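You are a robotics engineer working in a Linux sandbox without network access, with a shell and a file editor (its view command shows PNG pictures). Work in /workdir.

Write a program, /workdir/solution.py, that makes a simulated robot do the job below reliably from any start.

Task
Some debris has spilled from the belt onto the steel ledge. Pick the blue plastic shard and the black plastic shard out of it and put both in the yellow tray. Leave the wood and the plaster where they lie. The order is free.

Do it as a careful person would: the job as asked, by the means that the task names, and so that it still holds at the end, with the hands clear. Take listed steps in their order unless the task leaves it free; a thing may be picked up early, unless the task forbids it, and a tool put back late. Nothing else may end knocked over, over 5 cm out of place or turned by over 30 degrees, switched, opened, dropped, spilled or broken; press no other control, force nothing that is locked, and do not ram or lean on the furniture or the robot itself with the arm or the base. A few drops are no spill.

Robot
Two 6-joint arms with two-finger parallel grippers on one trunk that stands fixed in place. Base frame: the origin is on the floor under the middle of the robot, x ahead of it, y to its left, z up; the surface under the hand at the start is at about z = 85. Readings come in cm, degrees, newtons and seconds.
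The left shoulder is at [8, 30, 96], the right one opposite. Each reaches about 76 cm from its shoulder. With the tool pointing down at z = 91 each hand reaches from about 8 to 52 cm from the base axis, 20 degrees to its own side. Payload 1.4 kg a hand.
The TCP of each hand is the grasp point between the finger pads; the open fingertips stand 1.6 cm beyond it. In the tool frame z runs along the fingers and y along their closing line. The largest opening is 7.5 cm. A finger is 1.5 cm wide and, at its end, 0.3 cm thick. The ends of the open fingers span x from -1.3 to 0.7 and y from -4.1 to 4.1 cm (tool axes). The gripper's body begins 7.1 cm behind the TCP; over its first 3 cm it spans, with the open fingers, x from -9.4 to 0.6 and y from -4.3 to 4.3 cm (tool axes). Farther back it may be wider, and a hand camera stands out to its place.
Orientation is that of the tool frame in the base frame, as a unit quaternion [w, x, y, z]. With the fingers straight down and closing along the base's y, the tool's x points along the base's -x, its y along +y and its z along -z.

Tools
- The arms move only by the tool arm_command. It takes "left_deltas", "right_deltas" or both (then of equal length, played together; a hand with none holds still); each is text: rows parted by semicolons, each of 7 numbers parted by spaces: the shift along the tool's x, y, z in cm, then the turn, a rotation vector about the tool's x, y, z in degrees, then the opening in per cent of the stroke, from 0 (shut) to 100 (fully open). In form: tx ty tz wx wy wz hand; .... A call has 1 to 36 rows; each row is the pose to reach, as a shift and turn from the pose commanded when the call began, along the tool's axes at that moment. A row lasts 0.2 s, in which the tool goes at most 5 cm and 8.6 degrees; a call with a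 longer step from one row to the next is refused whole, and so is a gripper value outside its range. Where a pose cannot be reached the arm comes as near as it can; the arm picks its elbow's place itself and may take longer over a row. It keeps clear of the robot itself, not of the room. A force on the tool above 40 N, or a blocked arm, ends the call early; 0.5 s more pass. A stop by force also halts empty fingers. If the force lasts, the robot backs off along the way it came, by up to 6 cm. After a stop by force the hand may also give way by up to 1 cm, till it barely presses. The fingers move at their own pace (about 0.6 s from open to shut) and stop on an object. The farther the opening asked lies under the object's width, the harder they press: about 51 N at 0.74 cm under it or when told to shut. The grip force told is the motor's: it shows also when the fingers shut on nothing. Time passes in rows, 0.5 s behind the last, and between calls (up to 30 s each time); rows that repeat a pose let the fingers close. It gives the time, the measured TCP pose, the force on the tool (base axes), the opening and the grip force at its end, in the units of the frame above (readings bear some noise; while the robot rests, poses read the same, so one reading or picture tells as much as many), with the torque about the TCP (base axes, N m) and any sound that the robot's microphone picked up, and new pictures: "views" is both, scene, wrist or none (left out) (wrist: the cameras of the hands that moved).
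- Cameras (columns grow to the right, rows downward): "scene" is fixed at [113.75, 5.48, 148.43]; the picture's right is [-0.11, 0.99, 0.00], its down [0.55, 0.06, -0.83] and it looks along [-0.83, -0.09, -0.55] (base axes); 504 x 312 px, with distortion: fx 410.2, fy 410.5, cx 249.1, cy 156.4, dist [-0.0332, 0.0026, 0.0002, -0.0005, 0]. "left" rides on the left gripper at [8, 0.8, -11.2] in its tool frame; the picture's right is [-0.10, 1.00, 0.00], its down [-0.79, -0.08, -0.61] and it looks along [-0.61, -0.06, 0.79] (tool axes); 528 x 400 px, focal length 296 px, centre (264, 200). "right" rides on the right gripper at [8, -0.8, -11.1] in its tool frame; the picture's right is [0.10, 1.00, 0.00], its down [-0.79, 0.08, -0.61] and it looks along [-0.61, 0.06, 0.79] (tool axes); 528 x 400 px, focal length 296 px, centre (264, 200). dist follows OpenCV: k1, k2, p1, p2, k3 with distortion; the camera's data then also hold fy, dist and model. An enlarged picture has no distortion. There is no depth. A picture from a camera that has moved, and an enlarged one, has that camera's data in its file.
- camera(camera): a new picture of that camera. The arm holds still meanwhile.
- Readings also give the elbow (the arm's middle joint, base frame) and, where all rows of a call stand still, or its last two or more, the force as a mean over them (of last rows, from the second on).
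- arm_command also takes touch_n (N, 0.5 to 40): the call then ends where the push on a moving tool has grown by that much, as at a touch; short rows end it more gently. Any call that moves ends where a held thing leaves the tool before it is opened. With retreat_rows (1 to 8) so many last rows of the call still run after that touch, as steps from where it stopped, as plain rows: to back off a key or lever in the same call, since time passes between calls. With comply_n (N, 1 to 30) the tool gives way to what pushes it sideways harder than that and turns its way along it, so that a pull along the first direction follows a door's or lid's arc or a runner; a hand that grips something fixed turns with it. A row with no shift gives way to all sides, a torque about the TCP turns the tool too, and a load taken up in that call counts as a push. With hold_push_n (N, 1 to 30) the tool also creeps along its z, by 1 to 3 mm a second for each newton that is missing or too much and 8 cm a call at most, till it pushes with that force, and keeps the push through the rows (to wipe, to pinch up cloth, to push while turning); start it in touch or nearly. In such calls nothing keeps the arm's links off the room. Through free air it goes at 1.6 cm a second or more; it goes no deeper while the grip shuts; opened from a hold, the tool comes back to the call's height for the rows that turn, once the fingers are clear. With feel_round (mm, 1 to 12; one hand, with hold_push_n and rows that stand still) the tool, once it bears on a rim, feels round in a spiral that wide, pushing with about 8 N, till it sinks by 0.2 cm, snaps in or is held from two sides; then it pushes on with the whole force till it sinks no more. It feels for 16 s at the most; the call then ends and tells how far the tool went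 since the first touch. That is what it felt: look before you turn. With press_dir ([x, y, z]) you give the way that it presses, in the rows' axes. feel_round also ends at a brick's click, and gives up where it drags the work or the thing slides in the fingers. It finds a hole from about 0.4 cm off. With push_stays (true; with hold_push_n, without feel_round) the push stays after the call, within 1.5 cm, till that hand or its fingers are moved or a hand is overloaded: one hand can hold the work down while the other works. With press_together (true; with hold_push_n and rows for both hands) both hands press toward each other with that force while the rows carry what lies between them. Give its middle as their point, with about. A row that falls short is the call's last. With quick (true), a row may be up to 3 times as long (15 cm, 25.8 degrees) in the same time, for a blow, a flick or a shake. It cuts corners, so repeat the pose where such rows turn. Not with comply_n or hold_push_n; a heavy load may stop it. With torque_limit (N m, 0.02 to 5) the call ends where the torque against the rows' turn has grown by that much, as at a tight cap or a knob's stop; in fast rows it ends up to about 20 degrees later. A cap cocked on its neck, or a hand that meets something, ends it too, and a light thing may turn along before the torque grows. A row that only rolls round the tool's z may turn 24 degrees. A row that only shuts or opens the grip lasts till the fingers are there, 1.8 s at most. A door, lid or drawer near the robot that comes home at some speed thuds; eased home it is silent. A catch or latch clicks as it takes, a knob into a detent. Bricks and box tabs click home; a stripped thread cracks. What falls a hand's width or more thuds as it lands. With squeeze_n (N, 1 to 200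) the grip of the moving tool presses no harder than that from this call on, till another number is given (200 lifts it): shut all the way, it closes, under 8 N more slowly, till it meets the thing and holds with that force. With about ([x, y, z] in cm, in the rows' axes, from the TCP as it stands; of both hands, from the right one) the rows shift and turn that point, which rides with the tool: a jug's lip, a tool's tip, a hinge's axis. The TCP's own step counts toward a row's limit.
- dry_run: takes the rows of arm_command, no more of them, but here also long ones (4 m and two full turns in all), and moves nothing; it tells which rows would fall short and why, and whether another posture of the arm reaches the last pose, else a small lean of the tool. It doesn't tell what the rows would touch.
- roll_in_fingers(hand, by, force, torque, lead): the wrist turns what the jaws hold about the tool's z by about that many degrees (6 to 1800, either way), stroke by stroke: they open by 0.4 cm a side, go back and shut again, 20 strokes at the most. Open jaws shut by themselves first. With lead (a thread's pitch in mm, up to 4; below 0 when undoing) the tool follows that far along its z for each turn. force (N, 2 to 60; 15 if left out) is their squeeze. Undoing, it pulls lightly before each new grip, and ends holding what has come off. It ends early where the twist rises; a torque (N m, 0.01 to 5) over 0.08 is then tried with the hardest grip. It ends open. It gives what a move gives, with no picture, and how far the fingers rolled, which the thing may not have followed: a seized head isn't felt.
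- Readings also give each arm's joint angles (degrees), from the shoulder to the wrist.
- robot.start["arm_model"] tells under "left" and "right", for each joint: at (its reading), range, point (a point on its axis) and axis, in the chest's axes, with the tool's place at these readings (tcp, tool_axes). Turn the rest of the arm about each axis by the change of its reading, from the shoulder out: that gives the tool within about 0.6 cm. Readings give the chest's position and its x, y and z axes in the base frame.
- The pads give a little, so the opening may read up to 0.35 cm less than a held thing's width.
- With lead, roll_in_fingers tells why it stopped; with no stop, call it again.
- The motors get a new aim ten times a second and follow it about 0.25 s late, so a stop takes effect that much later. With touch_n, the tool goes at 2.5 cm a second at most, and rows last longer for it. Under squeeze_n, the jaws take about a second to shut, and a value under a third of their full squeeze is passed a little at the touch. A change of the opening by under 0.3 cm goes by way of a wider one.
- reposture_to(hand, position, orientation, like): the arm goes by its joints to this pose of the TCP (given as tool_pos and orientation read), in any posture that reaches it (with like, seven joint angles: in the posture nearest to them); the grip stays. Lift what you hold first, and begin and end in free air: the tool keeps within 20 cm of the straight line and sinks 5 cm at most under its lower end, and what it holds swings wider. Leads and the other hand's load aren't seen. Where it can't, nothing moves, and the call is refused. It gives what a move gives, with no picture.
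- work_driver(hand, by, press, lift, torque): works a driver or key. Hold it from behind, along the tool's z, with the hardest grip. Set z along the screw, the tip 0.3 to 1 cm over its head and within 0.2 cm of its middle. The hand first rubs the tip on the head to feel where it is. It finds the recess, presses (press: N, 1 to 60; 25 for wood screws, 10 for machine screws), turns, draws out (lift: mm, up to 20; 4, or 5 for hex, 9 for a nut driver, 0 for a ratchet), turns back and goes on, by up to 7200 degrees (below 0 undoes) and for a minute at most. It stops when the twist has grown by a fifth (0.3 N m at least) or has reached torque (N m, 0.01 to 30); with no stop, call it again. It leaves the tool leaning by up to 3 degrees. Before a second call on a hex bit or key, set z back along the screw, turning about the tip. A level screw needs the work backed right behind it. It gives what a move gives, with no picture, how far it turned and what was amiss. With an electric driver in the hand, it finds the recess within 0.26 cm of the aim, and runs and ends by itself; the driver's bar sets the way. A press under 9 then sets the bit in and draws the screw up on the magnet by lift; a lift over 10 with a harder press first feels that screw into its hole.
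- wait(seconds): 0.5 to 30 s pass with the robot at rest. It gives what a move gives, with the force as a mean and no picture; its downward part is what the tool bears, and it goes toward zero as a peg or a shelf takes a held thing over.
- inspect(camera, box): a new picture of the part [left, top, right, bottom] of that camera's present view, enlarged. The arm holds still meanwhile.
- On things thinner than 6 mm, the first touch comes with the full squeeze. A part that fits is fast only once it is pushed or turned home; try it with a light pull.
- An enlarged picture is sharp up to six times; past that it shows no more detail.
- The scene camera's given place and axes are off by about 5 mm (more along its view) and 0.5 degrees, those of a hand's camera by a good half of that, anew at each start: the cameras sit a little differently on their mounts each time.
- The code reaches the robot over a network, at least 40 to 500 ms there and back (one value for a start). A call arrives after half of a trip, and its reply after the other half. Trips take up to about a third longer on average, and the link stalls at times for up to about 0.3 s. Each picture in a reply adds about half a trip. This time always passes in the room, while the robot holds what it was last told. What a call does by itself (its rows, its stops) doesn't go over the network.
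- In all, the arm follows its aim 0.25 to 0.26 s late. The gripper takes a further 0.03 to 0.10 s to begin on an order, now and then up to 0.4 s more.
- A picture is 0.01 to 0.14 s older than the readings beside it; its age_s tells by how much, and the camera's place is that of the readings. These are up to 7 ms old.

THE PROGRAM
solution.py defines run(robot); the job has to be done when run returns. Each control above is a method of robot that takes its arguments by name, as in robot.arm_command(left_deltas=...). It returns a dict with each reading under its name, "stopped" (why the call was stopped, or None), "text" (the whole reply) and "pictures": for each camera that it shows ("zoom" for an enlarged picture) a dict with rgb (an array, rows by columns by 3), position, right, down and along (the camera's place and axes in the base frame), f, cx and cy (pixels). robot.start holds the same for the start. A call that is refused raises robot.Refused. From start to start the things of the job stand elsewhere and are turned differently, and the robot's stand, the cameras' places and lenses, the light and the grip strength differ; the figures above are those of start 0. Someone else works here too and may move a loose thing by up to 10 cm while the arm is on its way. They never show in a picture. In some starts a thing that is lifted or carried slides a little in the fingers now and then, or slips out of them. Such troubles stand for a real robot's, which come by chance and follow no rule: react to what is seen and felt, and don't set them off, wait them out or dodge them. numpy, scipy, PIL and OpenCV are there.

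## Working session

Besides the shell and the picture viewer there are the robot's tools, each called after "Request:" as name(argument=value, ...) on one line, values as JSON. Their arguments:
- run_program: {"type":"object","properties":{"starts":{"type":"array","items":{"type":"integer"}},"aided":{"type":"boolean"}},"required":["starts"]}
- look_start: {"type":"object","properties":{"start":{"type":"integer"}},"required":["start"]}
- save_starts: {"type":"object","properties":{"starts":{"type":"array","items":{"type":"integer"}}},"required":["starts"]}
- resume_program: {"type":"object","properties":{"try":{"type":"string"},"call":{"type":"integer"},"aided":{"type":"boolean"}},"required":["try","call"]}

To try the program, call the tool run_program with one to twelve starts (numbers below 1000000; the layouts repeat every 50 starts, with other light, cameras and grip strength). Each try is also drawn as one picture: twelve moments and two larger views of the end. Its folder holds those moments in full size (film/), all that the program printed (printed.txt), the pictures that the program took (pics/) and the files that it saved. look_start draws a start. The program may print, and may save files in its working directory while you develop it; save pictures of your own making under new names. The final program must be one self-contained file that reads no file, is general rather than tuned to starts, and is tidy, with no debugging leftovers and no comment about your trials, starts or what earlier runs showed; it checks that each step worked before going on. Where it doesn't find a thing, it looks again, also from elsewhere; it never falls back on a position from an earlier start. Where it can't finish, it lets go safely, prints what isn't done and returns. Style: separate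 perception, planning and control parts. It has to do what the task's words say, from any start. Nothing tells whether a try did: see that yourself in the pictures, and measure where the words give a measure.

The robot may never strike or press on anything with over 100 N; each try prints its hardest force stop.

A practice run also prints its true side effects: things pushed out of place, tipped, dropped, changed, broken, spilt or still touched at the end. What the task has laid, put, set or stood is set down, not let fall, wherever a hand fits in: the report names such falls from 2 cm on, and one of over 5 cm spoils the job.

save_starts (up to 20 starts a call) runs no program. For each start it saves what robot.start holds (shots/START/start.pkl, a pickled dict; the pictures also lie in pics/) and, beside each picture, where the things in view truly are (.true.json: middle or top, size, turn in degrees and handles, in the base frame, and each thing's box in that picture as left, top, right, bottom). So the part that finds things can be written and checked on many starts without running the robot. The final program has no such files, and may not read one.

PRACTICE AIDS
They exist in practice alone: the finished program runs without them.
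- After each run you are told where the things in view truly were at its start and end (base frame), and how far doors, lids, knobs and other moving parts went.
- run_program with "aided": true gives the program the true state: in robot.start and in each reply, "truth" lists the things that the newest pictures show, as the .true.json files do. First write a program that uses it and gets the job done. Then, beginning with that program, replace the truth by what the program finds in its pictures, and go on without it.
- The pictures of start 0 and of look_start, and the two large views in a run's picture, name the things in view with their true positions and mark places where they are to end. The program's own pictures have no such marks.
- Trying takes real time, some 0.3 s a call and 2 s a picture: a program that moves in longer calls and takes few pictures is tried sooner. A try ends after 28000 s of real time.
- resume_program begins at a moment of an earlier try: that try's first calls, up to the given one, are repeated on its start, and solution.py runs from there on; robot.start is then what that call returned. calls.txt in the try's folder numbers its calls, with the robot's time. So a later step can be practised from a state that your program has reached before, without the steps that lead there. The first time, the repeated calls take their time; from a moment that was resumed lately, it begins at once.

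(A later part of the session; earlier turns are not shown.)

```bash
cd /workdir && cat src/40_plan*
```

```text
# ================================================================================== planning

TRAVEL_Z = LEDGE_Z + TRAY_HEIGHT + 3.5          # height of the fingertips over the tray
ABOVE = 3.5                                     # the last and first way at a thing is upright
PITCHES = np.array([0, 8, 16, 24, 30, 35, 40, -10, -18, -25])
HARD = 30.0                                     # the cost of a grasp that can hardly be made
NARROW = 0.5                                    # the opening for looking and for sliding
PARK = (33, 42, 104, 0, 10)                     # x, y, z, yaw and pitch of the left hand
SURVEYS = ([(35, 40, 104, 0, 10), (35, 22, 104, 0, 10), (46, 30, 102, 0, 10)],
           [(50, 24, 101, -45, 20), (40, 48, 102, 0, 10), (29, 30, 102, 0, 5)],
           [(50, 8, 101, 0, 20), (52, 40, 101, 0, 25), (29, 10, 102, 0, 5)])
IN_VIEW = np.array([1.8, 0.0, 9.9])             # seen whole above the fingers (tool frame)
CAMERA = np.array([8.0, 0.0, -11.2])


def station(hand, x, y, z, yaw, pitch):
    """A pose given for the left hand, mirrored for the right one."""
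    return Pose(np.array([x, SIDES[hand] * y, z], float), tool_axes(SIDES[hand] * yaw, pitch))


def leant(axes, direction, angle):
    """Tool axes leant so that fingers that pointed down point toward this level direction."""
    return turn(angle * np.cross(unit(direction), UP)) @ axes if angle else axes


def shortfall(value, wanted):
    return np.maximum(np.subtract(wanted, value), 0)


def bite(polygon, yaw, offset):
    """How fingers that close across this yaw meet a polygon, offset from its middle.

    Gives the point between them, the width, the wedge angle that would squeeze the polygon out,
    and the angle by which closing would turn it.
    """
    middle = centroid(polygon)
    local = (polygon - middle) @ spin(yaw)
    stations = offset + TIP_HALF_WIDTH * np.linspace(-0.8, 0.8, 3)
    a, b = local, np.roll(local, -1, axis=0)
    with np.errstate(divide="ignore", invalid="ignore"):
        share = (stations[:, None] - a[:, 0]) / (b[:, 0] - a[:, 0])
        crossings = a[:, 1] + share * (b[:, 1] - a[:, 1])
    crossed = (share >= 0) & (share <= 1)
    if not crossed.any(axis=1).all():
        return None
    sides = np.array([np.where(crossed, crossings, np.inf).min(axis=1),
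                      np.where(crossed, crossings, -np.inf).max(axis=1)])
    slopes = np.degrees(np.arctan(np.diff(sides) / np.diff(stations)))
    bend = np.abs(np.diff(slopes)).min() / 2    # between two corners the polygon has no rest
    low, high = sides[0].min(), sides[1].max()
    wedge, skew = abs(np.diff(slopes.mean(axis=1))[0]) / 2, abs(slopes.mean()) + bend
    return middle + spin(yaw) @ [offset, (low + high) / 2], high - low, wedge, skew


def shard_bites(shard):
    """Bites across the shard near its middle, each as cost, yaw, point and width."""
    bites = []
    for yaw, share in product(range(-150, 151, 6), np.linspace(-0.35, 0.35, 11)):
        offset = share * shard.kind.length
        if met := bite(shard.outline, yaw, offset):
            point, width, wedge, skew = met
            if width < shard.kind.width + 1.3 and wedge < 22 and skew < 40:
                cost = 0.03 * wedge ** 2 + 0.012 * skew ** 2 + offset ** 2 + 0.01 * abs(yaw)
                bites.append((cost, yaw, point, width))
    return sorted(bites, key=itemgetter(0))


def wood_bites(shard):
    """Bites across the wood in which a finger stands on the shard, so that this stays below."""
    bites = []
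    for yaw in range(-150, 151, 5):
        here = []
        for offset in np.linspace(-0.4, 0.4, 9):
            if met := bite(shard.wood, yaw, offset):
                point, width, wedge, skew = met
                fingers = point + np.outer([1, -1], spin(yaw)[:, 1]) * (width / 2 + 0.7)
                footing = -polygon_distance(shard.outline, fingers).min()
                if footing > 0 and wedge + skew < 27:
                    cost = 0.015 * (wedge + skew) ** 2 + 8 * offset ** 2
                    cost += 30 * shortfall(footing, 0.4) + 0.01 * abs(yaw)
                    here.append((cost, yaw, point, width))
        bites += sorted(here, key=itemgetter(0))[:2]
    return sorted(bites, key=itemgetter(0))


@dataclass(frozen=True)
class Catch:
    """The ways to grip one thing."""
    bites: list                 # best first
    surface: float              # the level on which the fingertips stand
    margin: float               # between the thing and each open finger
    steepest: float


def catches(shard):
    """What is to be gripped, in its order: any wood on the shard, then the shard itself."""
    own = Catch(shard_bites(shard), shard.level, 0.9, shard.kind.steepest)
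    return [own] if shard.wood is None else [Catch(wood_bites(shard), shard.top, 0.65, WOOD_STEEPEST), own]


def pitch_cost(pitch, steepest):
    return 5 * np.square(pitch / steepest) + 0.1 * shortfall(pitch, 0)


def low_points(pose, opening):
    """The parts of the hand that reach down among the debris, as seen from above."""
    points = pose.place(hand_points(opening))
    return points[points[:, 2] < pose.tip[2] + DEBRIS_HEIGHT + 0.2, :2]


def crowding(pose, opening, clutter):
    """Cost of the hand coming near the clutter."""
    distances = np.linalg.norm(low_points(pose, opening)[:, None] - clutter, axis=-1)
    return 40 * shortfall(distances.min(initial=9), 0.6)


def swept(polygon, shift):
    return hull(np.r_[polygon, polygon + shift])


def press_point(shard, slide):
    """Where fingertips that creep along as they slide the shard stay on it, and off its wood."""
    middle = shard.middle
    spots = np.linspace(middle, rim_of(shard.outline, 24)[0], 8).reshape(-1, 2)
    way = spots[:, None] + np.outer([-0.1, 0.15], slide)
    costs = np.linalg.norm(spots - middle, axis=1)
    costs += 10 * shortfall(-polygon_distance(shard.outline, way), 0.7).sum(axis=1)
    if shard.wood is not None:
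        costs += 5 * shortfall(polygon_distance(shard.wood, way), 1.6).sum(axis=1)
    return at_height(way[np.argmin(costs), 0], shard.top)


def wood_bearing(shard):
    x, y = centroid(shard.wood) - shard.middle
    return np.degrees(np.arctan2(y, x))


@dataclass(frozen=True)
class Landing:
    """Where the fingertips come down, how wide they stand and by how much they may miss."""
    pose: Pose
    opening: float
    leeway: float
    cost: float
    slide: np.ndarray = None    # if given, they press on the shard and slide it by this much


class Planner:
    """Chooses poses and routes for one arm that are within reach and clear of the tray."""

    def __init__(self, chain, tray, shunned):
        self.chain, self.tray = chain, tray
        self.shunned = shunned                  # tool axes with which a landing has just failed

    def gaps(self, places, frames, points):
        """For each pose, how near the points (tool frame) come to the tray and to the debris."""
        cloud = places[:, None] + points @ frames.transpose(0, 2, 1)
        over_debris = cloud[..., 2].min(axis=1) - LEDGE_Z - DEBRIS_HEIGHT
        if self.tray is None:
            return np.full(len(places), np.inf), over_debris
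        return self.tray.clearance(cloud).min(axis=1), over_debris

    def strain(self, poses, points, rise=ABOVE):
        """Cost of coming down to each pose: infinite out of reach or on the tray's walls."""
        gap = self.gaps(np.array([p.position for p in poses]), np.array([p.axes for p in poses]),
                        points)[0]
        room = np.where(gap > 0.3, np.inf, -1)
        for height in {rise, 0}:
            if len(left := np.flatnonzero(room > 2)):
                reach = self.chain.inverse([poses[k].shifted(height * UP) for k in left])[1]
                room[left] = np.minimum(room[left], reach)
        cost = 0.25 * shortfall(room, 7) ** 2 + 4 * shortfall(gap, 1.8) ** 2
        return np.where(room > 2, cost, np.inf)

    def hidden_share(self, poses, points):
        """For each pose, the share of the points that the tray hides from the hand's camera."""
        if self.tray is None:
            return np.zeros(len(poses))
        rays = np.linspace(points, np.array([[pose.place(CAMERA)] for pose in poses]), 30)
        return (self.tray.clearance(rays) < 0).any(axis=0).mean(axis=1)

    def views(self, target, yaws=range(-90, 91, 30)):
        """Poses that show the target's surroundings steeply and past the tray, best first."""
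        poses, costs = [], []
        for yaw, pitch, farther in product(yaws, (-10, 0, 10, 20, 30, 40), (0, 3, 6)):
            axes = tool_axes(yaw, pitch)
            sight = axes @ (IN_VIEW - CAMERA)
            poses.append(Pose(target - axes @ IN_VIEW - farther * unit(sight), axes))
            slant = np.degrees(np.arccos(-unit(sight)[2]))
            costs.append(0.2 * slant + 0.015 * abs(yaw) + 0.3 * farther)
        costs += self.strain(poses, hand_points(NARROW), rise=0)
        costs += 25 * self.hidden_share(poses, circle(target, 4.5) + UP / 2)
        return [poses[k] for k in np.argsort(costs) if np.isfinite(costs[k])]

    def landing_costs(self, poses, opening, shard, shifts=(0, 0)):
        """Cost of each pose as a place to come down at the shard, with the shard in sight."""
        rim = rim_of(shard.outline, 12)[0] + np.reshape(shifts, (-1, 1, 2))
        hidden = self.hidden_share(poses, at_height(rim, shard.top))
        costs = np.where(hidden < 0.35, 15 * hidden, np.inf)
        for axes in self.shunned:
            apart = np.linalg.norm([pose.axes - axes for pose in poses], axis=(1, 2))
            costs += 8 * shortfall(apart, 0.7)
        return costs + self.strain(poses, hand_points(opening))

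    def landing(self, shard):
        """The next landing: a grasp of the shard or of the wood on it, or a slide that makes
        these easier. None if there is none."""
        ahead = catches(shard)
        grasps = [self.grasp(shard, catch) for catch in ahead]
        costs = [HARD if grasp is None else grasp.cost for grasp in grasps]
        options = [] if grasps[0] is None else [replace(grasps[0], cost=sum(costs))]
        if max(costs) > 6.5:
            options += self.slides(shard, ahead)
        return min(options, key=attrgetter("cost"), default=None)

    def grasp(self, shard, catch):
        """The best landing for a catch, or None."""
        pitches, grasps = PITCHES[np.abs(PITCHES) <= catch.steepest], []
        for cost, yaw, point, width in catch.bites:
            if any(grasp.cost < cost for grasp in grasps):
                break
            opening = round(width + 2 * catch.margin, 1)
            poses = [Pose.with_tip(at_height(point, catch.surface), tool_axes(yaw, pitch))
                     for pitch in pitches]
            costs = self.landing_costs(poses, opening, shard) + pitch_cost(pitches, catch.steepest)
            if np.isfinite(costs.min()):
                pose = poses[np.argmin(costs)]
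                cost += costs.min() + crowding(pose, opening, shard.clutter)
                grasps.append(Landing(pose, opening, catch.margin - 0.3, cost))
        return min(grasps, key=attrgetter("cost"), default=None)

    def free_shifts(self, shard):
        """Level shifts along which the shard meets neither clutter nor tray."""
        shifts = []
        for angle in range(0, 360, 20):
            for reach in (1.5, 3, 4.5, 6, 8, 10, 13):
                shift = reach * spin(angle)[0]
                clear = polygon_distance(swept(shard.outline, shift), shard.clutter)
                now = polygon_distance(shard.outline, shard.clutter)
                if (np.any(clear < np.minimum(0.7, now - 0.05))
                        or self.tray.outside(shard.outline + shift).min() < 0):
                    break
                shifts.append(shift)
        return shifts

    def shifted_costs(self, shard, catch, shifts):
        """The cost of the catch after each of these shifts of the shard, roughly."""
        bites, best = [], np.full(len(shifts), HARD)
        for entry in catch.bites:
            if len(bites) < 8 and all(abs(entry[1] - other[1]) > 8 for other in bites):
                bites.append(entry)
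        for (cost, yaw, point, width), pitch in product(bites, np.linspace(0, catch.steepest, 3)):
            opening = round(width + 2 * catch.margin, 1)
            poses = [Pose.with_tip(at_height(point + shift, catch.surface), tool_axes(yaw, pitch))
                     for shift in shifts]
            costs = self.landing_costs(poses, opening, shard, shifts)
            costs += cost + pitch_cost(pitch, catch.steepest)
            for k in np.flatnonzero(costs < best):
                best[k] = min(best[k], costs[k] + crowding(poses[k], opening, shard.clutter))
        return best

    def slides(self, shard, ahead):
        """Strokes that slide the shard toward where the catches ahead are easy, with their cost."""
        if not (shifts := self.free_shifts(shard)):
            return []
        costs = np.array([self.shifted_costs(shard, catch, shifts) for catch in ahead])
        totals = costs.sum(axis=0) + 2.5 + 0.5 * np.linalg.norm(shifts, axis=1)
        useful = [k for k in np.argsort(totals) if costs[0, k] < HARD]
        strokes = [self.stroke(shard, shifts[k], totals[k]) for k in useful[:5]]
        return [stroke for stroke in strokes if np.isfinite(stroke.cost)]

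    def stroke(self, shard, shift, cost):
        """The easiest way to slide the shard along the shift; the fingers creep on it meanwhile."""
        slide = unit(shift) * min(1.3 * np.linalg.norm(shift), 3 + shard.kind.width)
        tip, stances = press_point(shard, slide), list(product(range(-150, 151, 15), PITCHES))
        poses = [Pose.with_tip(tip, tool_axes(*stance)) for stance in stances]
        ends = [pose.shifted(at_height(slide, 0)) for pose in poses]
        strain = np.maximum(self.landing_costs(poses, NARROW, shard),
                            self.strain(ends, hand_points(NARROW)))
        best = np.argmin(strain + [0.01 * abs(yaw) + pitch_cost(pitch, 55) for yaw, pitch in stances])
        return Landing(poses[best], NARROW, 0.4, cost + 0.2 * strain[best], slide)

    def wood_rest(self, shard, first, held, opening):
        """Where a hand that takes the wood at the pose `held` is to lay it down.

        That is as near as may be to how it lay in the sighting `first`, but clear of the shard
        and of the room that the next step will take.
        """
        def gap(polygon):
            return np.minimum(polygon_distance(polygon, first.wood + shifts[:, None]).min(axis=1),
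                              polygon_distance(first.wood, polygon - shifts[:, None]).min(axis=1))

        needed = shard.outline
        if (later := self.landing(replace(shard, wood=None))) is not None:
            needed = (hull(low_points(later.pose, later.opening)) if later.slide is None
                      else swept(shard.outline, later.slide))
        shifts = np.array([reach * spin(angle)[0] for reach in np.arange(0.1, 3.7, 0.25)
                           for angle in range(0, 360, 15)])
        shifts = shifts[gap(shard.outline) > 0.5]
        costs = 6 * np.linalg.norm(shifts, axis=1)
        costs += 12 * shortfall(gap(shard.outline), 1.0) + 15 * shortfall(gap(needed), 0.9)
        costs += [20 * shortfall(polygon_distance(first.wood + shift, shard.clutter).min(initial=9), 0.4)
                  for shift in shifts]
        back = turn([0, 0, wood_bearing(first) - wood_bearing(shard)])
        tip = at_height(centroid(first.wood), shard.level) + back @ at_height(held.tip[:2] - centroid(shard.wood), 0)
        outward = at_height(tip - self.chain.points[0], 0)
        options = [(cost + 0.25 * lean, Pose.with_tip(tip + at_height(shift, 0), leant(back @ held.axes, outward, lean)))
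                   for cost, shift in zip(costs, shifts) for lean in (0, 8, 16)]
        if options:
            costs, poses = zip(*options)
            costs = costs + self.strain(poses, hand_points(opening))
            costs += [crowding(pose, opening, shard.clutter) for pose in poses]
            if np.isfinite(costs.min()):
                return poses[np.argmin(costs)]
        raise Setback("there is no room to lay the wood down")

    def run_up(self, pose, points):
        """A short level offset across the arm's reach, to the side with more room."""
        sides = np.outer([1, -1], unit(np.cross(UP, pose.tip - self.chain.points[0])))
        return sides[np.argmax(self.gaps(pose.position + sides, pose.axes[None], points)[0])]

    def tray_place(self, held, load, others):
        """A pose that lays the load (tool frame) in the tray, apart from the others.

        If it can, the hand keeps the pitch of the pose `held`. A far tray calls for it to be
        turned aside and leant outward.
        """
        kept = round(np.degrees(np.arcsin(-held.axes[2, 0])))
        spots = np.array(list(product(np.linspace(-11, 11, 11), np.linspace(-6.6, 6.6, 7))))
        tips = at_height(self.tray.centre + spots @ spin(self.tray.yaw).T, TRAY_FLOOR_Z)
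        tips = tips[np.argsort(np.linalg.norm(tips - self.chain.points[0], axis=1))[:45]]
        best = (np.inf, None)
        for leans, pitches in (((0,), (kept,)), ((0,), (0, 8, 16, 24, 32)), ((10, 20), (0, 12, 24))):
            poses, costs = [], []
            for tip, turned, lean, pitch in product(tips, range(-90, 91, 30), leans, pitches):
                outward = at_height(tip - self.chain.points[0], 0)
                yaw = round(np.degrees(np.arctan2(outward[1], outward[0]))) + turned
                poses.append(Pose.with_tip(tip, leant(tool_axes(yaw, pitch), outward, lean)))
                costs.append(0.01 * abs(turned) + 0.15 * (lean + abs(pitch - kept))
                             + 0.2 * shortfall(self.tray.inside(tip), 9))
            laid = np.array([pose.place(load[::len(load) // 12 + 1]) for pose in poses])
            apart = np.linalg.norm(laid[:, :, None, :2] - others, axis=-1).min(axis=(1, 2), initial=9)
            costs += self.strain(poses, hand_points(4.0)) + shortfall(apart, 4) ** 2
            costs += shortfall(self.tray.inside(laid).min(axis=1), 3) ** 2
            best = min(best, (costs.min(), poses[np.argmin(costs)]), key=lambda pair: pair[0])
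            if best[0] < 2.5:
                break
        if best[1] is None:
            raise Setback("no place in the tray is within reach")
        return best[1]

    def raised(self, pose):
        """A few poses at travel height over this one, leant outward if need be, nearest first."""
        outward = unit(at_height(pose.tip - self.chain.points[0], 0))
        tips = [at_height(pose.tip, max(pose.tip[2], TRAVEL_Z)) - inward * outward
                for inward in (0, 3, 7, 12)] + [pose.tip + 4 * UP]
        leans = (0, 8, 16, 26)
        poses = [Pose.with_tip(tip, leant(pose.axes, outward, lean)) for tip in tips for lean in leans]
        usable = self.chain.inverse(poses)[1].reshape(len(tips), -1) > 2.5
        return [poses[k * len(leans) + row.argmax()] for k, row in enumerate(usable) if row.any()]

    def route(self, start, goal, points, park):
        """Joint angles of the corners of a clear way from the posture `start` to the pose `goal`."""
        here = Pose(*(part[0] for part in self.chain.forward(start[None])[:2]))
        angles, room = self.chain.inverse([goal, park, *self.raised(here), *self.raised(goal)])
        if room[0] < 0:
            raise Setback("a pose is out of reach")
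        nodes = np.r_[[start], angles]
        first, second = np.triu_indices(len(nodes), 1)
        ways = np.linspace(nodes[first], nodes[second], 20, axis=1)
        places, frames, _, _ = self.chain.forward(ways.reshape(-1, 6))
        gaps = np.minimum(*self.gaps(places, frames, points)).reshape(len(first), -1)
        length = np.abs(nodes[first] - nodes[second]).max(axis=1)
        cost = 3 + length * (1 + 3 * (shortfall(gaps, 3) ** 2).mean(axis=1))
        least = min(0.8, gaps[0, 0], gaps[0, -1]) - 0.15
        graph = np.zeros((len(nodes),) * 2)
        graph[first, second] = np.where(gaps.min(axis=1) > least, cost, 0)
        before = dijkstra(graph, directed=False, indices=1, return_predecessors=True)[1]
        if before[0] < 0:
            raise Setback("there is no clear way past the tray")
        corners = [0]
        while corners[-1] != 1:
            corners.append(before[corners[-1]])
        return nodes[corners]
```

```bash
cd /workdir && cat src/50_control* src/60_job*
```

```text
# =================================================================================== control

HOVER = 2.0
ARCH = 1.5              # the hand comes down by this much at the end of each small move


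class Arm:
    """Moves one arm. `aim` is its commanded pose and `load` what it holds (tool frame)."""

    def __init__(self, robot, hand):
        self.robot, self.hand = robot, hand
        self.chain = Chain(robot.start, hand)
        self.reply = robot.start
        self.aim = tool_reading(self.reply, hand)
        self.opening = min(self.width, STROKE)
        self.load = None

    @property
    def width(self):
        return self.reply[f"{self.hand}_width"]

    @property
    def angles(self):
        return joint_reading(self.reply, self.hand)[self.chain.live]

    @property
    def pose(self):
        return self.chain.true_pose(tool_reading(self.reply, self.hand), self.angles)

    @property
    def lag(self):
        """How far the fingertips stand above their aim."""
        return tool_reading(self.reply, self.hand).tip[2] - self.aim.tip[2]

    @property
    def points(self):
        """The outer points of the hand and its load (tool frame)."""
        points = hand_points(round(max(self.width, self.opening), 1))
        return points if self.load is None else np.r_[points, self.load]

    def play(self, aims, **options):
        """Commands these poses one after the other, and gives the last reply."""
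        for first in range(0, len(aims), 36):
            batch = aims[first:first + 36]
            rows = [np.r_[self.aim.local(aim.position), turn_vector(self.aim.axes.T @ aim.axes),
                          100 * self.opening / STROKE] for aim in batch]
            text = ";".join(" ".join(f"{number:.3f}" for number in row) for row in rows)
            try:
                self.reply = self.robot.arm_command(**{f"{self.hand}_deltas": text}, **options)
            except self.robot.Refused as refusal:
                raise Setback(f"a move was refused: {refusal}") from refusal
            cut_short = self.reply["stopped"] or "out of reach" in self.reply["text"]
            self.aim = tool_reading(self.reply, self.hand) if cut_short else batch[-1]
            if self.reply["stopped"]:
                raise Setback(f"a move was stopped: {self.reply['stopped']}")
        return self.reply

    def rest(self, views):
        return self.play([self.aim], views=views)

    def enlarge(self, picture, points):
        """Has the part of the hand's picture taken anew that shows these points."""
        pixels, size = picture.project(points), np.array(picture.rgb.shape[1::-1])
        box = np.clip([pixels.min(axis=0), pixels.max(axis=0)], 0, size)
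        return self.robot.inspect(camera=self.hand, box=[int(edge) for edge in box.ravel()])

    def follow(self, corners):
        """Goes through these joint angles, evenly from one to the next."""
        aims = []
        for a, b in pairwise(corners):
            places = self.chain.as_read(np.linspace(a, b, 10))[0]
            length = np.linalg.norm(np.diff(places, axis=0), axis=1).sum()
            rows = int(max(length / 2.0, np.linalg.norm(b - a) / 4.5)) + 1
            steps = np.r_[np.linspace(a, b, rows + 1)[1:], [b]]
            aims += [Pose(*pair) for pair in zip(*self.chain.as_read(steps)[:2])]
        self.play(aims)

    def glide(self, corners, step):
        """Moves the fingertips in straight lines through these aims, and stops at each."""
        aims = []
        for a, b in pairwise([self.aim, *corners]):
            shift, rotation = b.tip - a.tip, turn_vector(b.axes @ a.axes.T)
            rows = int(max(np.linalg.norm(shift) / step, np.linalg.norm(rotation) / 3)) + 1
            aims += [Pose.with_tip(a.tip + share * shift, turn(share * rotation) @ a.axes)
                     for share in np.r_[np.linspace(0, 1, rows + 1)[1:], 1]]
        self.play(aims)

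    def shift(self, shift, step=0.5):
        self.glide([self.aim.shifted(shift)], step)

    def miss(self, target):
        """The level shift and the turn that would take the fingertips to the target."""
        pose = self.pose
        return at_height(target.tip - pose.tip, 0), turn_vector(target.axes @ pose.axes.T)

    def hop(self, target, run_up):
        """Moves the fingertips to the target in an arch.

        Each hop ends the same way, so that the joints' friction leaves the hand off its aim by
        the same amount, and the next hop can allow for that.
        """
        shift, rotation = self.miss(target)
        rise = target.tip[2] - self.pose.tip[2] + self.lag
        goal = Pose.with_tip(self.aim.tip + shift + rise * UP, turn(rotation) @ self.aim.axes)
        top = goal.shifted(ARCH * UP)
        self.glide([self.aim.shifted((rise + ARCH) * UP), top.shifted(run_up), top, goal], 0.8)

    def steer(self, target, run_up):
        """Hops till the fingertips stand over the target."""
        for _ in range(3):
            shift, rotation = self.miss(target)
            if np.linalg.norm(shift) < 0.15 and np.linalg.norm(rotation) < 1:
                return
            self.hop(target, run_up)

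    def lift(self):
        self.shift((ABOVE + self.lag + 0.5) * UP, step=0.8)

    def lower(self, expected, lowest):
        """Lowers the fingertips till they rest on something or reach `lowest`. Tells if they rest."""
        if (height := self.pose.tip[2] - expected - 0.4) > 0:
            self.shift(-height * UP)
        heights = [self.pose.tip[2]]
        while heights[-1] > lowest:
            self.shift(-0.35 * UP)
            heights.append(self.pose.tip[2])
            if len(heights) > 2 and heights[-3] - heights[-1] < 0.25 or self.lag > 2.2:
                return True
        return False

    def touch_down(self, expected):
        """Sets the fingertips down lightly, and gives their height."""
        if not self.lower(expected, expected - 2):
            raise Setback("the fingers found no ground")
        return self.pose.tip[2]

    def set_fingers(self, opening, **options):
        self.opening = float(np.clip(opening, 0, STROKE))
        self.play([self.aim] * 3, **options)

    def grip(self, outline, force):
        """Closes on a thing whose outline (base frame) lies at the fingertips."""
        self.load = self.pose.local(at_height(outline, self.pose.tip[2]))
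        self.set_fingers(0, squeeze_n=force)
        self.check_hold()

    def check_hold(self):
        if self.width < 0.4:
            self.load = None
            raise Setback("the fingers hold nothing")

    def set_down(self, level, doubt):
        """Lowers the load on to a level that is known within `doubt`, lets it go and draws back."""
        self.lower(level, level + 0.1 - doubt)
        self.check_hold()
        self.set_fingers(self.width + 0.9)
        self.load = None
        self.lift()


# ======================================================================================= job

SHARD_SQUEEZE, WOOD_SQUEEZE = 16, 10
PRESS = 0.7             # the aim goes this much deeper to keep the fingertips on the ground
TRIES = 12              # steps, good or bad, that may be spent on one shard


class Job:
    def __init__(self, robot):
        self.arms = {hand: Arm(robot, hand) for hand in SIDES}
        self.eyes = Eyes({hand: arm.chain for hand, arm in self.arms.items()})
        self.eyes.pictures(robot.start, calibrate=False)
        self.eyes.pictures({**robot.start, "pictures": {"scene": robot.start["pictures"]["scene"]}},
                           calibrate=True)
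        self.busy = set(SIDES)                          # hands that are not parked
        self.surveys = cycle(SURVEYS)
        self.leads = {kind: [] for kind in SHARDS}      # where to look next, likeliest first
        self.laid = {}                                  # outlines of the shards in the tray
        self.confirmed = set()                          # seen there since the last one was laid
        self.shunned = {hand: [] for hand in SIDES}     # tool axes of landings that failed
        self.with_wood = {}                             # shards as they lay before the first slide
        self.picked_at = None

    def run(self):
        steps = dict.fromkeys(SHARDS, 0)
        while due := [k for k in SHARDS if k not in self.confirmed and steps[k] < TRIES]:
            kind = min(due, key=lambda k: steps[k] // 4)
            steps[kind] += 1
            try:
                self.advance(kind)
            except Setback as setback:
                print(f"{kind.colour} shard: {setback}")
                self.free_hands()
        for arm in self.arms.values():
            try:
                self.park(arm)
            except Setback as setback:
                print(f"not done: the {arm.hand} hand is not parked, as {setback}")
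        for kind in SHARDS:
            print(f"the {kind.colour} shard lies in the tray" if kind in self.confirmed
                  else f"not done: the {kind.colour} shard was not seen in the tray")

    def advance(self, kind):
        """Looks at a shard and takes the next step that its state calls for."""
        arm, shard = self.locate(kind)
        if self.eyes.tray is None:
            self.leads[kind] = []
            raise Setback("the tray has not been found")
        if self.eyes.tray.inside(shard.middle) > 0:
            self.laid[kind] = shard.outline
            self.confirmed.add(kind)
            return
        self.laid.pop(kind, None)
        landing = self.planner(arm).landing(shard)
        if landing is None:
            raise Setback("there is no way to get at it")
        self.shunned[arm.hand].append(landing.pose.axes)
        shard = self.home_in(arm, shard, landing)
        if landing.slide is not None:
            self.slide(arm, shard, landing.slide)
        elif shard.wood is not None:
            self.move_wood_off(arm, shard)
        else:
            self.put_in_tray(arm, shard)
        self.shunned[arm.hand].clear()

    # ------------------------------------------------------------------------------ moving about

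    def planner(self, arm):
        return Planner(arm.chain, self.eyes.tray, self.shunned[arm.hand])

    def go(self, arm, goal):
        park = station(arm.hand, *PARK)
        arm.follow(self.planner(arm).route(arm.angles, goal, arm.points, park))
        if arm.load is not None:
            arm.check_hold()

    def park(self, arm):
        if arm.hand in self.busy:
            self.go(arm, station(arm.hand, *PARK))
            self.busy.remove(arm.hand)

    def engage(self, hand):
        """Gives the arm of this hand, with the other one out of its way."""
        for other in self.busy - {hand}:
            self.park(self.arms[other])
        self.busy.add(hand)
        return self.arms[hand]

    def free_hands(self):
        """After a setback: puts back what is still held, and lifts the hands off the ground."""
        for hand in self.busy:
            arm = self.arms[hand]
            try:
                if arm.load is not None:
                    arm.check_hold()
                    self.go(arm, self.picked_at.shifted(ABOVE * UP))
                    arm.set_down(self.picked_at.tip[2], 0.5)
            except Setback as setback:
                print(f"{hand} hand: {setback}")
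            try:
                if arm.pose.tip[2] < LEDGE_Z + ABOVE - 1:
                    arm.lift()
            except Setback as setback:
                print(f"{hand} hand: {setback}")

    # ----------------------------------------------------------------------------------- looking

    def look_from(self, arm, pose):
        """Pictures by the scene camera and by the hand, whose fingers are kept out of the way."""
        arm.opening = NARROW
        self.go(arm, pose)
        return self.eyes.pictures(arm.rest("both"), calibrate=True)

    def survey(self):
        """Looks over the ledge with each hand, from other places each time, and notes leads."""
        stations, pictures = next(self.surveys), []
        for hand in SIDES:
            arm = self.engage(hand)
            for numbers in stations:
                for pose in self.planner(arm).raised(station(hand, *numbers))[:1]:
                    pictures += self.look_from(arm, pose).values()
        for kind in SHARDS:
            found = [shard for picture in pictures
                     for shard in find_shards(picture, kind, WORK_AREA, LEDGE_Z, 0.1)]
            self.leads[kind] = best_supported(found)

    def locate(self, kind):
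        """A close look at a shard, and the arm that took it."""
        if not self.leads[kind]:
            self.survey()
        while self.leads[kind]:
            place = self.leads[kind].pop(0)
            near_middle = abs(place[1]) < 8 and len(self.busy) == 1
            arm = self.engage(min(self.busy) if near_middle else "left" if place[1] > 0 else "right")
            if (shard := self.examine(arm, kind, place)) is not None:
                self.leads[kind].insert(0, shard.middle)
                return arm, shard
        raise Setback("it is not to be seen")

    def examine(self, arm, kind, place):
        """The shard near this place, seen from close by and from another side if need be."""
        for yaws in ((-60, -30, 0, 30, 60), (-90, -60, 0), (0, 60, 90)):
            for view in self.planner(arm).views(at_height(place, LEDGE_Z), yaws)[:1]:
                picture = self.look_from(arm, view)[arm.hand]
                for shard in find_shards(picture, kind, around(place, 15), LEDGE_Z, 0.05)[:1]:
                    if shard.doubt < GLIMPSE and np.linalg.norm(shard.middle - place) < 3:
                        zoom = arm.enlarge(picture, circle(shard.middle, kind.length / 2 + 2.5))
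                        return study(picture, self.eyes.enlarged(arm.reply, arm.hand, zoom), shard)
                    place = shard.middle
        return None

    def track(self, arm, shard, target, calibrate=False):
        """Finds the shard between the fingers again, and moves the target along with it."""
        tray = self.eyes.tray
        picture = self.eyes.pictures(arm.rest("both" if calibrate else "wrist"), calibrate)[arm.hand]
        if self.eyes.tray.offset(tray) > 1.2:
            raise Setback("the tray has been moved")
        move = refind(picture, shard)
        if move is None:
            raise Setback("it is no longer where it was")
        return shard.moved(move), target.shifted(at_height(move(target.tip[:2]) - target.tip[:2], 0))

    # ---------------------------------------------------------------------------------- handling

    def home_in(self, arm, shard, landing):
        """Sets the fingertips down as planned. Gives the shard as seen from there."""
        target, arm.opening = landing.pose, landing.opening
        run_up = self.planner(arm).run_up(target, arm.points)
        self.go(arm, target.shifted(ABOVE * UP))
        if np.linalg.norm(arm.pose.tip - target.tip - ABOVE * UP) > 2.5:
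            raise Setback("the hand did not get to its place")
        shard, target = self.track(arm, shard, target, calibrate=True)
        arm.hop(target.shifted(HOVER * UP), run_up)
        shard, target = self.track(arm, shard, target)
        arm.steer(target.shifted(HOVER * UP), run_up)
        for _ in range(4):
            rise = arm.touch_down(target.tip[2]) - target.tip[2]
            shard, target = self.track(arm, replace(shard, level=shard.level + rise),
                                       target.shifted(rise * UP))
            across = target.axes[:, 1]
            if np.abs(arm.miss(target)[0] @ np.c_[across, np.cross(across, UP)]).max() < landing.leeway:
                self.picked_at = arm.pose
                return shard
            arm.hop(target.shifted(HOVER * UP), run_up)
        raise Setback("the fingers do not come down where they should")

    def slide(self, arm, shard, slide):
        """Presses lightly on the shard and draws it along the ledge, with any wood on it."""
        if shard.wood is not None:
            self.with_wood.setdefault(shard.kind, shard)
        arm.shift(-PRESS * UP)
        arm.shift(at_height(slide, 0))
        self.leads[shard.kind].insert(0, shard.middle + 0.8 * slide)
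        arm.lift()

    def move_wood_off(self, arm, shard):
        """Lifts the wood off the shard and lays it where it was, or just beside, unturned."""
        planner, first = self.planner(arm), self.with_wood.get(shard.kind, shard)
        rest = planner.wood_rest(shard, first, arm.pose, round(arm.opening, 1))
        arm.grip(shard.wood, WOOD_SQUEEZE)
        arm.hop(rest.shifted(UP), planner.run_up(rest, arm.points))
        arm.set_down(shard.level, 0.0)

    def put_in_tray(self, arm, shard):
        kind = shard.kind
        arm.shift(-PRESS * UP)
        arm.grip(shard.outline, SHARD_SQUEEZE)
        try:
            arm.lift()
            place = self.tray_place(arm)
            for _ in range(3):
                tray = self.eyes.tray
                self.go(arm, self.planner(arm).raised(place)[0])
                self.eyes.pictures(arm.rest("both"), calibrate=True)
                if self.eyes.tray.offset(tray) < 1.2:
                    break
                place = self.tray_place(arm)
            self.go(arm, place.shifted(ABOVE * UP))
            self.laid[kind] = place.place(arm.load)[:, :2]
            self.confirmed.clear()
            arm.set_down(place.tip[2], 1.5)
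        finally:
            self.leads[kind] = [arm.pose.tip[:2], shard.middle]

    def tray_place(self, arm):
        others = np.concatenate([np.zeros((0, 2)), *self.laid.values()])
        return self.planner(arm).tray_place(self.picked_at, arm.load, others)


def run(robot):
    Job(robot).run()
```

```bash
cd /workdir && cat src/30_tray* src/35_shards* src/38_eyes*
```

```text
def tray_border(picture):
    """Pixels along the tray's own outline, or None if the picture shows too little of it."""
    def plausible(border):
        middle = picture.on_level(border.mean(axis=0), LEDGE_Z + TRAY_HEIGHT / 2)
        return (area(border) > 300 and np.all(middle > WORK_AREA[0] - 15)
                and np.all(middle < WORK_AREA[1] + 15))

    borders = [b for b in contours(opened(is_yellow(picture.smooth()), 2)) if plausible(b)]
    if not borders or area(borders[0]) < (8 * picture.focal / picture_range(picture)) ** 2:
        return None
    border = np.concatenate([b for b in borders if area(b) > 0.15 * area(borders[0])])
    outermost = polygon_distance(hull(border), border) > -2
    border = border[outermost & in_the_open(border, ~picture.hidden)]
    if len(border) < 40:
        return None
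    return border[np.linspace(0, len(border) - 1, min(len(border), 70)).astype(int)].astype(float)


def picture_range(picture):
    """A generous guess of the camera's distance from the things on the ledge."""
    return max(50.0, np.linalg.norm(at_height(WORK_AREA.mean(axis=0), LEDGE_Z) - picture.position))


def tray_misfit(solids, picture, border):
    """By how many pixels the border's points lie outside the tray's outline."""
    distances = [np.full(len(border), 300.0)]
    for solid in solids:
        ahead = solid[picture.depth(solid) > 1]
        if len(ahead) > 2:
            distances.append(polygon_distance(hull(picture.project(ahead)), border))
    return np.min(distances, axis=0) + 1.0      # the border's pixels lie just within the yellow


class Tracker:
    """Estimates the tray's pose together with the pose errors of the three cameras.

    The state holds the tray's x, y and yaw, and six numbers a camera. Each picture may also be
    a little off by itself.
    """
    SLOTS = {"scene": slice(3, 9), "left": slice(9, 15), "right": slice(15, 21)}
    UNKNOWN_TRAY = [30.0, 30.0, 90.0]
    SCENE_SPREAD, SCENE_WOBBLE = np.repeat([0.5, 0.7], 3), np.repeat([0.03, 0.05], 3)
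    HAND_SPREAD, HAND_WOBBLE = np.repeat([3.5, 0.5], 3), np.repeat([0.7, 0.4], 3)

    def __init__(self):
        self.found = False
        self.state = np.zeros(21)
        self.wobble = {camera: np.zeros(6) for camera in self.SLOTS}
        self.spread = np.diag(np.r_[self.UNKNOWN_TRAY, self.SCENE_SPREAD,
                                    self.HAND_SPREAD, self.HAND_SPREAD] ** 2)

    @property
    def tray(self):
        return Tray(self.state[:2].copy(), self.state[2]) if self.found else None

    def error(self, camera):
        """The camera's pose error at the place of its newest picture."""
        return self.state[self.SLOTS[camera]] + self.wobble[camera]

    def update(self, pictures):
        """Takes in pictures of one moment."""
        self.wobble.update((picture.camera, np.zeros(6)) for picture in pictures)
        sightings = [(p, b) for p in pictures if (b := tray_border(p)) is not None]
        if not sightings:
            return
        fits = [self.fit(sightings, self.state, self.spread)] if self.found else []
        if not fits or fits[0][1] < 0.75:
            loose = self.spread.copy()
            loose[:3] = loose[:, :3] = 0
            loose[:3, :3] = np.diag(self.UNKNOWN_TRAY) ** 2
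            for guess in self.guesses(sightings):
                cost, *rest = self.fit(sightings, np.r_[guess, self.state[3:]], loose)
                fits.append((cost + 15, *rest))         # the tray is seldom moved
        _, agreement, state, spread = min(fits, key=lambda fit: fit[0])
        if agreement > 0.55:
            self.found, self.state, self.spread = True, state[:21], spread[:21, :21]
            self.wobble.update(zip((p.camera for p, _ in sightings), state[21:].reshape(-1, 6)))

    def guesses(self, sightings):
        """The likeliest tray poses, by the outline's fit over a coarse set of them."""
        views = [(p.corrected(self.error(p.camera)), b) for p, b in sightings]
        picture, border = max(views, key=lambda view: view[0].camera == "scene")
        middle = centroid(hull(picture.on_level(border, LEDGE_Z + TRAY_HEIGHT / 2)))
        poses = [np.r_[middle + [x, y], yaw] for x in (-6, 0, 6) for y in (-6, 0, 6)
                 for yaw in range(0, 180, 20)]

        def misfit(pose):
            solids = Tray(pose[:2], pose[2]).solids()
            return sum(np.abs(tray_misfit(solids, p, b)).mean() * picture_range(p)
                       for p, b in views)

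        best = sorted(poses, key=misfit)[:2]
        return best + [best[0] + [0, 0, 90]] + ([self.state[:3]] if self.found else [])

    def fit(self, sightings, prior, spread):
        """Robust Gauss-Newton. Gives cost, share of fitting points, new state and its spread."""
        size = len(prior)
        wobble = [self.SCENE_WOBBLE if p.camera == "scene" else self.HAND_WOBBLE
                  for p, _ in sightings]
        belief = np.diag(np.r_[np.zeros(size), np.concatenate(wobble) ** -2.0])
        belief[:size, :size] = np.linalg.inv(spread)
        prior = np.r_[prior, np.zeros(6 * len(sightings))]
        state = prior.copy()
        for tolerance in (60, 40, 25, 15, 10, 6, 4, 2.5, 1.5, 1.5, 1.5):
            normal, slope = belief.copy(), belief @ (state - prior)
            cost, shares = (state - prior) @ slope, []
            solids = [Tray(pose[:2], pose[2]).solids()
                      for pose in state[:3] + np.r_[np.zeros((1, 3)), 0.01 * np.eye(3)]]
            for k, (picture, border) in enumerate(sightings):
                shared, own = self.SLOTS[picture.camera], slice(size + 6 * k, size + 6 * k + 6)
                error = state[shared] + state[own]
                view = picture.corrected(error)
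                misfit = tray_misfit(solids[0], view, border)
                gain = np.zeros((len(state), len(border)))
                gain[:3] = [(tray_misfit(s, view, border) - misfit) / 0.01 for s in solids[1:]]
                gain[shared] = gain[own] = [
                    (tray_misfit(solids[0], picture.corrected(error + step), border) - misfit)
                    / 0.01 for step in 0.01 * np.eye(6)]
                weight = 1 / (tolerance ** 2 + misfit ** 2)
                normal += gain @ (gain * weight).T
                slope += gain @ (weight * misfit)
                cost += np.log1p(np.minimum(np.abs(misfit) / tolerance, 10) ** 2).sum()
                shares.append(np.mean(np.abs(misfit) < 2.5))
            state = state - np.linalg.solve(normal, slope)
        return cost, np.mean(shares), state, np.linalg.inv(normal)


GLIMPSE = 8.0           # the doubt of a shard that is seen only in part


@dataclass(frozen=True)
class Sighting:
    """A shard as seen: its footprint, the level it lies on and what lies on and near it."""
    kind: Kind
    outline: np.ndarray
    level: float
    doubt: float = 0.0
    wood: np.ndarray = None
    clutter: np.ndarray = None

    @property
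    def middle(self):
        return centroid(self.outline)

    @property
    def top(self):
        return self.level + self.kind.thickness

    def moved(self, move):
        """The sighting after a move of its points; the clutter goes along."""
        return replace(self, outline=move(self.outline), clutter=move(self.clutter),
                       wood=None if self.wood is None else move(self.wood))


def blue_excess(view):
    """How much bluer than the ledge each place is, whatever the camera's colour cast."""
    tint = blueness(view.rgb)
    grey = tint[view.seen & (tint > -0.35) & (tint < 0)]
    return tint - (np.median(grey) if len(grey) > 0.1 * view.seen.sum() else -0.2)


def shard_masks(view, kind):
    """Masks of what may be the shard. A second, stricter one parts black from shadow and belt."""
    if kind.colour == "blue":
        return [opened((blue_excess(view) > 0.27) & view.seen, 0.12 / view.step)]
    light = view.rgb.max(axis=-1)
    size = np.ones((int(4.5 / view.step) | 1,) * 2, np.uint8)
    ground = cv2.morphologyEx(np.where(view.seen, light, 0), cv2.MORPH_CLOSE, size)
    return [opened((light < share * ground) & view.seen, radius / view.step)
            for share, radius in ((0.58, 0.12), (0.42, 0.2))]


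def has_colour(view, blob, kind):
    """Whether a blob is of the shard's colour. Black takes on a little of the ground's tint,
    whereas dark wood is brown by itself."""
    core = view.mask_of(blob, -0.15)
    if not core.any():
        return False
    if kind.colour == "blue":
        return np.median(blue_excess(view)[core]) > 0.36
    tint = blueness(view.rgb[core])
    ground = np.median(blueness(view.rgb[view.mask_of(blob, 1.0) & ~view.mask_of(blob, 0.3)]))
    return np.percentile(tint, 35) > 0.35 * ground - 0.13 and np.median(tint) < 0.25


def sharp_edges(view):
    """Mask of the edges of things, without those of soft shadows."""
    light = cv2.GaussianBlur(np.log(view.rgb + 15), (0, 0), 0.06 / view.step)
    slope = np.hypot(*np.gradient(light, view.step, axis=(0, 1))).max(axis=-1)
    return (slope > 0.75) & ~grown(~view.seen, 0.25 / view.step)


def footprint(picture, silhouette, level, thickness):
    """The ground plan of a flat thing, from its silhouette on the level half-way up it."""
    pixels = picture.project(at_height(silhouette, level + thickness / 2))
    low, high = (np.float32(hull(picture.on_level(pixels, z))) for z in (level, level + thickness))
    size, both = cv2.intersectConvexConvex(low, high)
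    return hull(both[:, 0]) if size > 0.3 * area(silhouette) else silhouette


def ground_doubt(view, rough, blob, kind):
    """How unlike plain ground a blob's surroundings are; None if they rule a shard out.

    Only the near side can rule it out, for the belt may begin just beyond a shard.
    """
    light, yellow = view.rgb.max(axis=-1), is_yellow(view.rgb)
    ring = view.mask_of(hull(blob), 2.0) & ~view.mask_of(hull(blob), 0.8) & view.seen
    ring &= yellow if np.sum(yellow & ring) > 0.8 * ring.sum() else ~grown(yellow, 0.3 / view.step)
    near = ring & (view.corner[0] + view.step * np.arange(ring.shape[1]) < blob[:, 0].mean())
    if not near.any():
        return None
    dim, bright = np.percentile(light[near], [20, 85])
    if kind.colour == "black" and np.median(light[view.mask_of(blob)]) > 0.48 * dim:
        return None
    if rough[near].mean() > 0.25 or dim < 0.35 * bright:
        return None
    dim, bright = np.percentile(light[ring], [15, 85])
    return 5 * rough[ring].mean() + 2 * (1 - dim / bright)


def find_shards(picture, kind, corners, level, step):
    """Blobs of the shard's colour and size that lie on plain ground, the least doubtful first.

    Blue is so rare here that a glimpse of it counts too.
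    """
    view = TopView(picture, corners, level + kind.thickness / 2, step)
    rough = sharp_edges(view)
    sightings = []
    for border in (border for mask in shard_masks(view, kind) for border in contours(mask)):
        blob = view.places(border)
        if not 0.15 < area(blob) / (kind.length * kind.width) < 5:
            continue
        outline = footprint(picture, hull(blob), level, kind.thickness)
        misfit = np.abs(np.array(extent(outline)) - [kind.length, kind.width])
        whole = (np.all(misfit < [0.3 * kind.length, 1.3])
                 and in_the_open(border, view.seen).mean() > 0.97)
        crisp = area(blob) > 0.88 * area(hull(blob)) and rough[tuple(border.T[::-1])].mean() > 0.8
        if not (kind.colour == "blue" or whole and crisp) or not has_colour(view, blob, kind):
            continue
        if not whole:
            sightings.append(Sighting(kind, outline, level, GLIMPSE))
        elif (doubt := ground_doubt(view, rough, blob, kind)) is not None:
            sightings.append(Sighting(kind, outline, level, doubt + misfit.sum()))
    return sorted(sightings, key=lambda sighting: sighting.doubt)


def wood_mask(view, shard):
    """Where the view is warmer in tint than the ground round the shard, but not yellow."""
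    ring = view.mask_of(shard.outline, 1.5) & ~view.mask_of(shard.outline, 0.6) & view.seen
    warm = blueness(view.rgb) < np.median(blueness(view.rgb[ring])) - 0.05
    return warm & view.seen & ~grown(is_yellow(view.rgb), 0.3 / view.step)


def find_wood(picture, shard):
    """The outline of a small piece of wood that lies on the shard, or None."""
    level = shard.top + WOOD_THICKNESS
    view = TopView(picture, around(shard.middle, 7), level, 0.02)
    light, warm = view.rgb.max(axis=-1), wood_mask(view, shard)
    over = view.mask_of(picture.on_level(picture.project(at_height(shard.outline, shard.top)), level), -0.1)
    for border in contours(opened(warm & (light > np.median(light[over])), 4)):
        core = view.places(border)
        body = view.mask_of(core)
        if area(core) > 0.6 and (body & over).sum() * view.step ** 2 > 0.1 and extent(core)[0] < 5:
            spikes = warm | over & (blue_excess(view) < 0.1)    # thin parts blend with the shard
            spikes &= view.mask_of(core, 0.8) & (light > 0.7 * np.median(light[body]))
            return hull(view.places(contours(body | opened(spikes, 1))[0]))
    return None


def whole_outline(picture, shard):
    """A blue shard's outline with those parts of it that show beyond what lies on it."""
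    view = TopView(picture, around(shard.middle, 8), shard.level + shard.kind.thickness / 2, 0.03)
    beyond = view.mask_of(shard.outline, 2.5) & ~view.mask_of(shard.outline, 0.25)
    return hull(np.r_[shard.outline, view.places_of(shard_masks(view, shard.kind)[0] & beyond)])


def find_clutter(picture, shard):
    """Points on the borders of whatever lies round the shard, but for the tray and for dust."""
    view = TopView(picture, around(shard.middle, 12), shard.level + 0.3, 0.05)
    by_tray = grown(opened(is_yellow(view.rgb), 10), 2.5 / view.step)   # its shadow is sharp
    things = (sharp_edges(view) | opened(wood_mask(view, shard), 4)) & ~by_tray
    things &= ~view.mask_of(shard.outline, 0.4 + 0.6 * shard.kind.thickness)
    if shard.wood is not None:
        things &= ~view.mask_of(shard.wood, 0.7)
    borders = [b[::4] for b in contours(things) if extent(b)[0] * view.step > 1.1]
    return view.places(np.concatenate(borders)) if borders else np.zeros((0, 2))


def best_supported(sightings):
    """The few places with the most and the least doubtful sightings, best first."""
    places = []
    while sightings and len(places) < 3:
        middles = np.array([sighting.middle for sighting in sightings])
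        weights = np.array([1 / (0.5 + sighting.doubt) ** 2 for sighting in sightings])
        near = np.linalg.norm(middles[:, None] - middles, axis=-1) < 3
        group = near[np.argmax(near @ weights)]
        places.append(np.average(middles[group], axis=0, weights=weights[group]))
        sightings = [sighting for sighting, taken in zip(sightings, group) if not taken]
    return places


def study(picture, enlarged, shard):
    """The shard with the wood on it and the clutter round it."""
    sharper = find_shards(enlarged, shard.kind, around(shard.middle, 7), shard.level, 0.03)
    shard = sharper[0] if sharper and sharper[0].doubt < GLIMPSE else shard
    if shard.kind.colour == "blue":
        shard = replace(shard, outline=whole_outline(enlarged, shard))
    shard = replace(shard, wood=find_wood(enlarged, shard))
    return replace(shard, clutter=find_clutter(picture, shard))


def edge_gauge(picture, shard):
    """A function that tells how much more like the shard the picture is just within given
    points than just outside: one or more at a clear edge, NaN where robot or tray hide it."""
    view = TopView(picture, around(shard.middle, 9), shard.level + shard.kind.thickness / 2, 0.04)
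    likeness = (4 * blueness(view.rgb) if shard.kind.colour == "blue"
                else -1.8 * np.log(view.rgb.max(axis=-1) + 15))
    likeness[~view.seen | grown(opened(is_yellow(view.rgb), 2), 2)] = np.nan

    def gauge(points, outward):
        within, outside = (np.float32((points + side * outward - view.corner) / view.step)
                           for side in (-1, 1))
        return (cv2.remap(likeness, within, None, cv2.INTER_LINEAR, borderValue=np.nan)
                - cv2.remap(likeness, outside, None, cv2.INTER_LINEAR, borderValue=np.nan))

    return gauge


def refind(picture, shard):
    """Fits the known outline to the edges that the fingers and the tray leave in view.

    Gives the small move that takes the outline there, as a function, or None if it has gone.
    """
    middle, half = shard.middle, shard.kind.thickness / 2
    faces = [picture.project(at_height(shard.outline, shard.level + z)) for z in (0, 2 * half)]
    silhouette = hull(picture.on_level(np.concatenate(faces), shard.level + half)) - middle
    rim, normals = rim_of(silhouette, 80)
    gauge = edge_gauge(picture, shard)
    shifts = np.array(list(product(np.linspace(-2, 2, 33), repeat=2)))
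    angles = np.linspace(-8, 8, 5)
    scores = [np.nan_to_num(gauge(middle + shifts[:, None] + rim @ spin(angle).T,
                                  0.25 * normals @ spin(angle).T).clip(0, 1), nan=0.4).mean(axis=1)
              - 0.02 * (shifts ** 2).sum(axis=1) - 0.0004 * angle ** 2 for angle in angles]
    row, column = np.unravel_index(np.argmax(scores), np.shape(scores))
    guess = np.r_[shifts[column], angles[row], 0]
    probes = rim + np.linspace(-0.4, 0.4, 33)[:, None, None] * normals
    probes = middle + guess[:2] + probes @ spin(guess[2]).T
    steps = gauge(probes, 0.12 * normals @ spin(guess[2]).T)
    visible = np.flatnonzero(np.isfinite(steps[10:-10]).all(axis=0))
    clear = visible[np.nanmax(steps[:, visible], axis=0) > 0.5]
    border = probes[np.nanargmax(steps[:, clear], axis=0), clear]

    def misfit(guess):
        back = (border - middle - guess[:2]) @ spin(guess[2]) / (1 + guess[3])
        return np.r_[polygon_distance(silhouette, back), guess * [0.05, 0.05, 0.004, 3]]

    guess = least_squares(misfit, guess, loss="cauchy", f_scale=0.1, x_scale=[1, 1, 15, 0.3]).x
    if np.sum(np.abs(misfit(guess)[:-4]) < 0.2) < max(0.25 * len(rim), 0.55 * len(visible)):
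        return None
    return lambda points: (points - middle) @ spin(guess[2]).T + middle + guess[:2]


class Eyes:
    """Turns the robot's replies into calibrated pictures, and keeps track of the tray."""

    def __init__(self, chains):
        self.chains = chains
        self.tracker = Tracker()
        self.mounts = {hand: Mount() for hand in chains}

    @property
    def tray(self):
        return self.tracker.tray

    def pictures(self, reply, calibrate):
        """The reply's pictures by camera. With calibrate they also update tray and arm models."""
        pictures = [Picture.read(camera, data) for camera, data in reply["pictures"].items()]
        for picture in pictures:
            if (hand := picture.camera) in self.mounts:
                self.mounts[hand].update(picture, tool_reading(reply, hand), reply[f"{hand}_width"])
        pictures = [self.prepared(picture, reply) for picture in pictures]
        if calibrate:
            self.tracker.update(pictures)
            for hand, chain in self.chains.items():
                chain.error = self.tracker.error(hand)
        return {p.camera: p.corrected(self.tracker.error(p.camera)) for p in pictures}

    def enlarged(self, reply, hand, zoom):
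        """The picture of an enlarged part of a hand's view, with the readings of `reply`."""
        picture = self.prepared(Picture.read(hand, zoom["pictures"]["zoom"]), reply)
        return picture.corrected(self.tracker.error(hand))

    def prepared(self, picture, reply):
        """The picture with the robot masked out and a hand's camera placed on its mount."""
        solids = []
        for hand, chain in self.chains.items():
            pose, opening = tool_reading(reply, hand), reply[f"{hand}_width"]
            _, _, joints, axes = chain.as_read(joint_reading(reply, hand)[None, chain.live])
            parts = pose.place(hand_parts(opening).reshape(-1, 8, 3))
            if hand == picture.camera:
                solids += list(parts[:-3])      # all but the wrist and the camera itself
                picture = replace(picture, pivot=pose.position, hinges=axes[0, 3:],
                                  position=picture.position + pose.axes @ self.mounts[hand].shift)
            else:
                ball = 4.5 * np.r_[np.eye(3), -np.eye(3)]
                solids += [*parts, *(np.r_[a + ball, b + ball] for a, b in pairwise(joints[0]))]
        return replace(picture, hidden=picture.covering(solids, 5))


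def tool_reading(reply, hand):
    w, x, y, z = reply[f"{hand}_orientation"]
    return Pose(np.array(reply[f"{hand}_tool_pos"], float),
                Rotation.from_quat([x, y, z, w]).as_matrix())


def joint_reading(reply, hand):
    return np.array(reply[f"{hand}_joint angles"], float)
```

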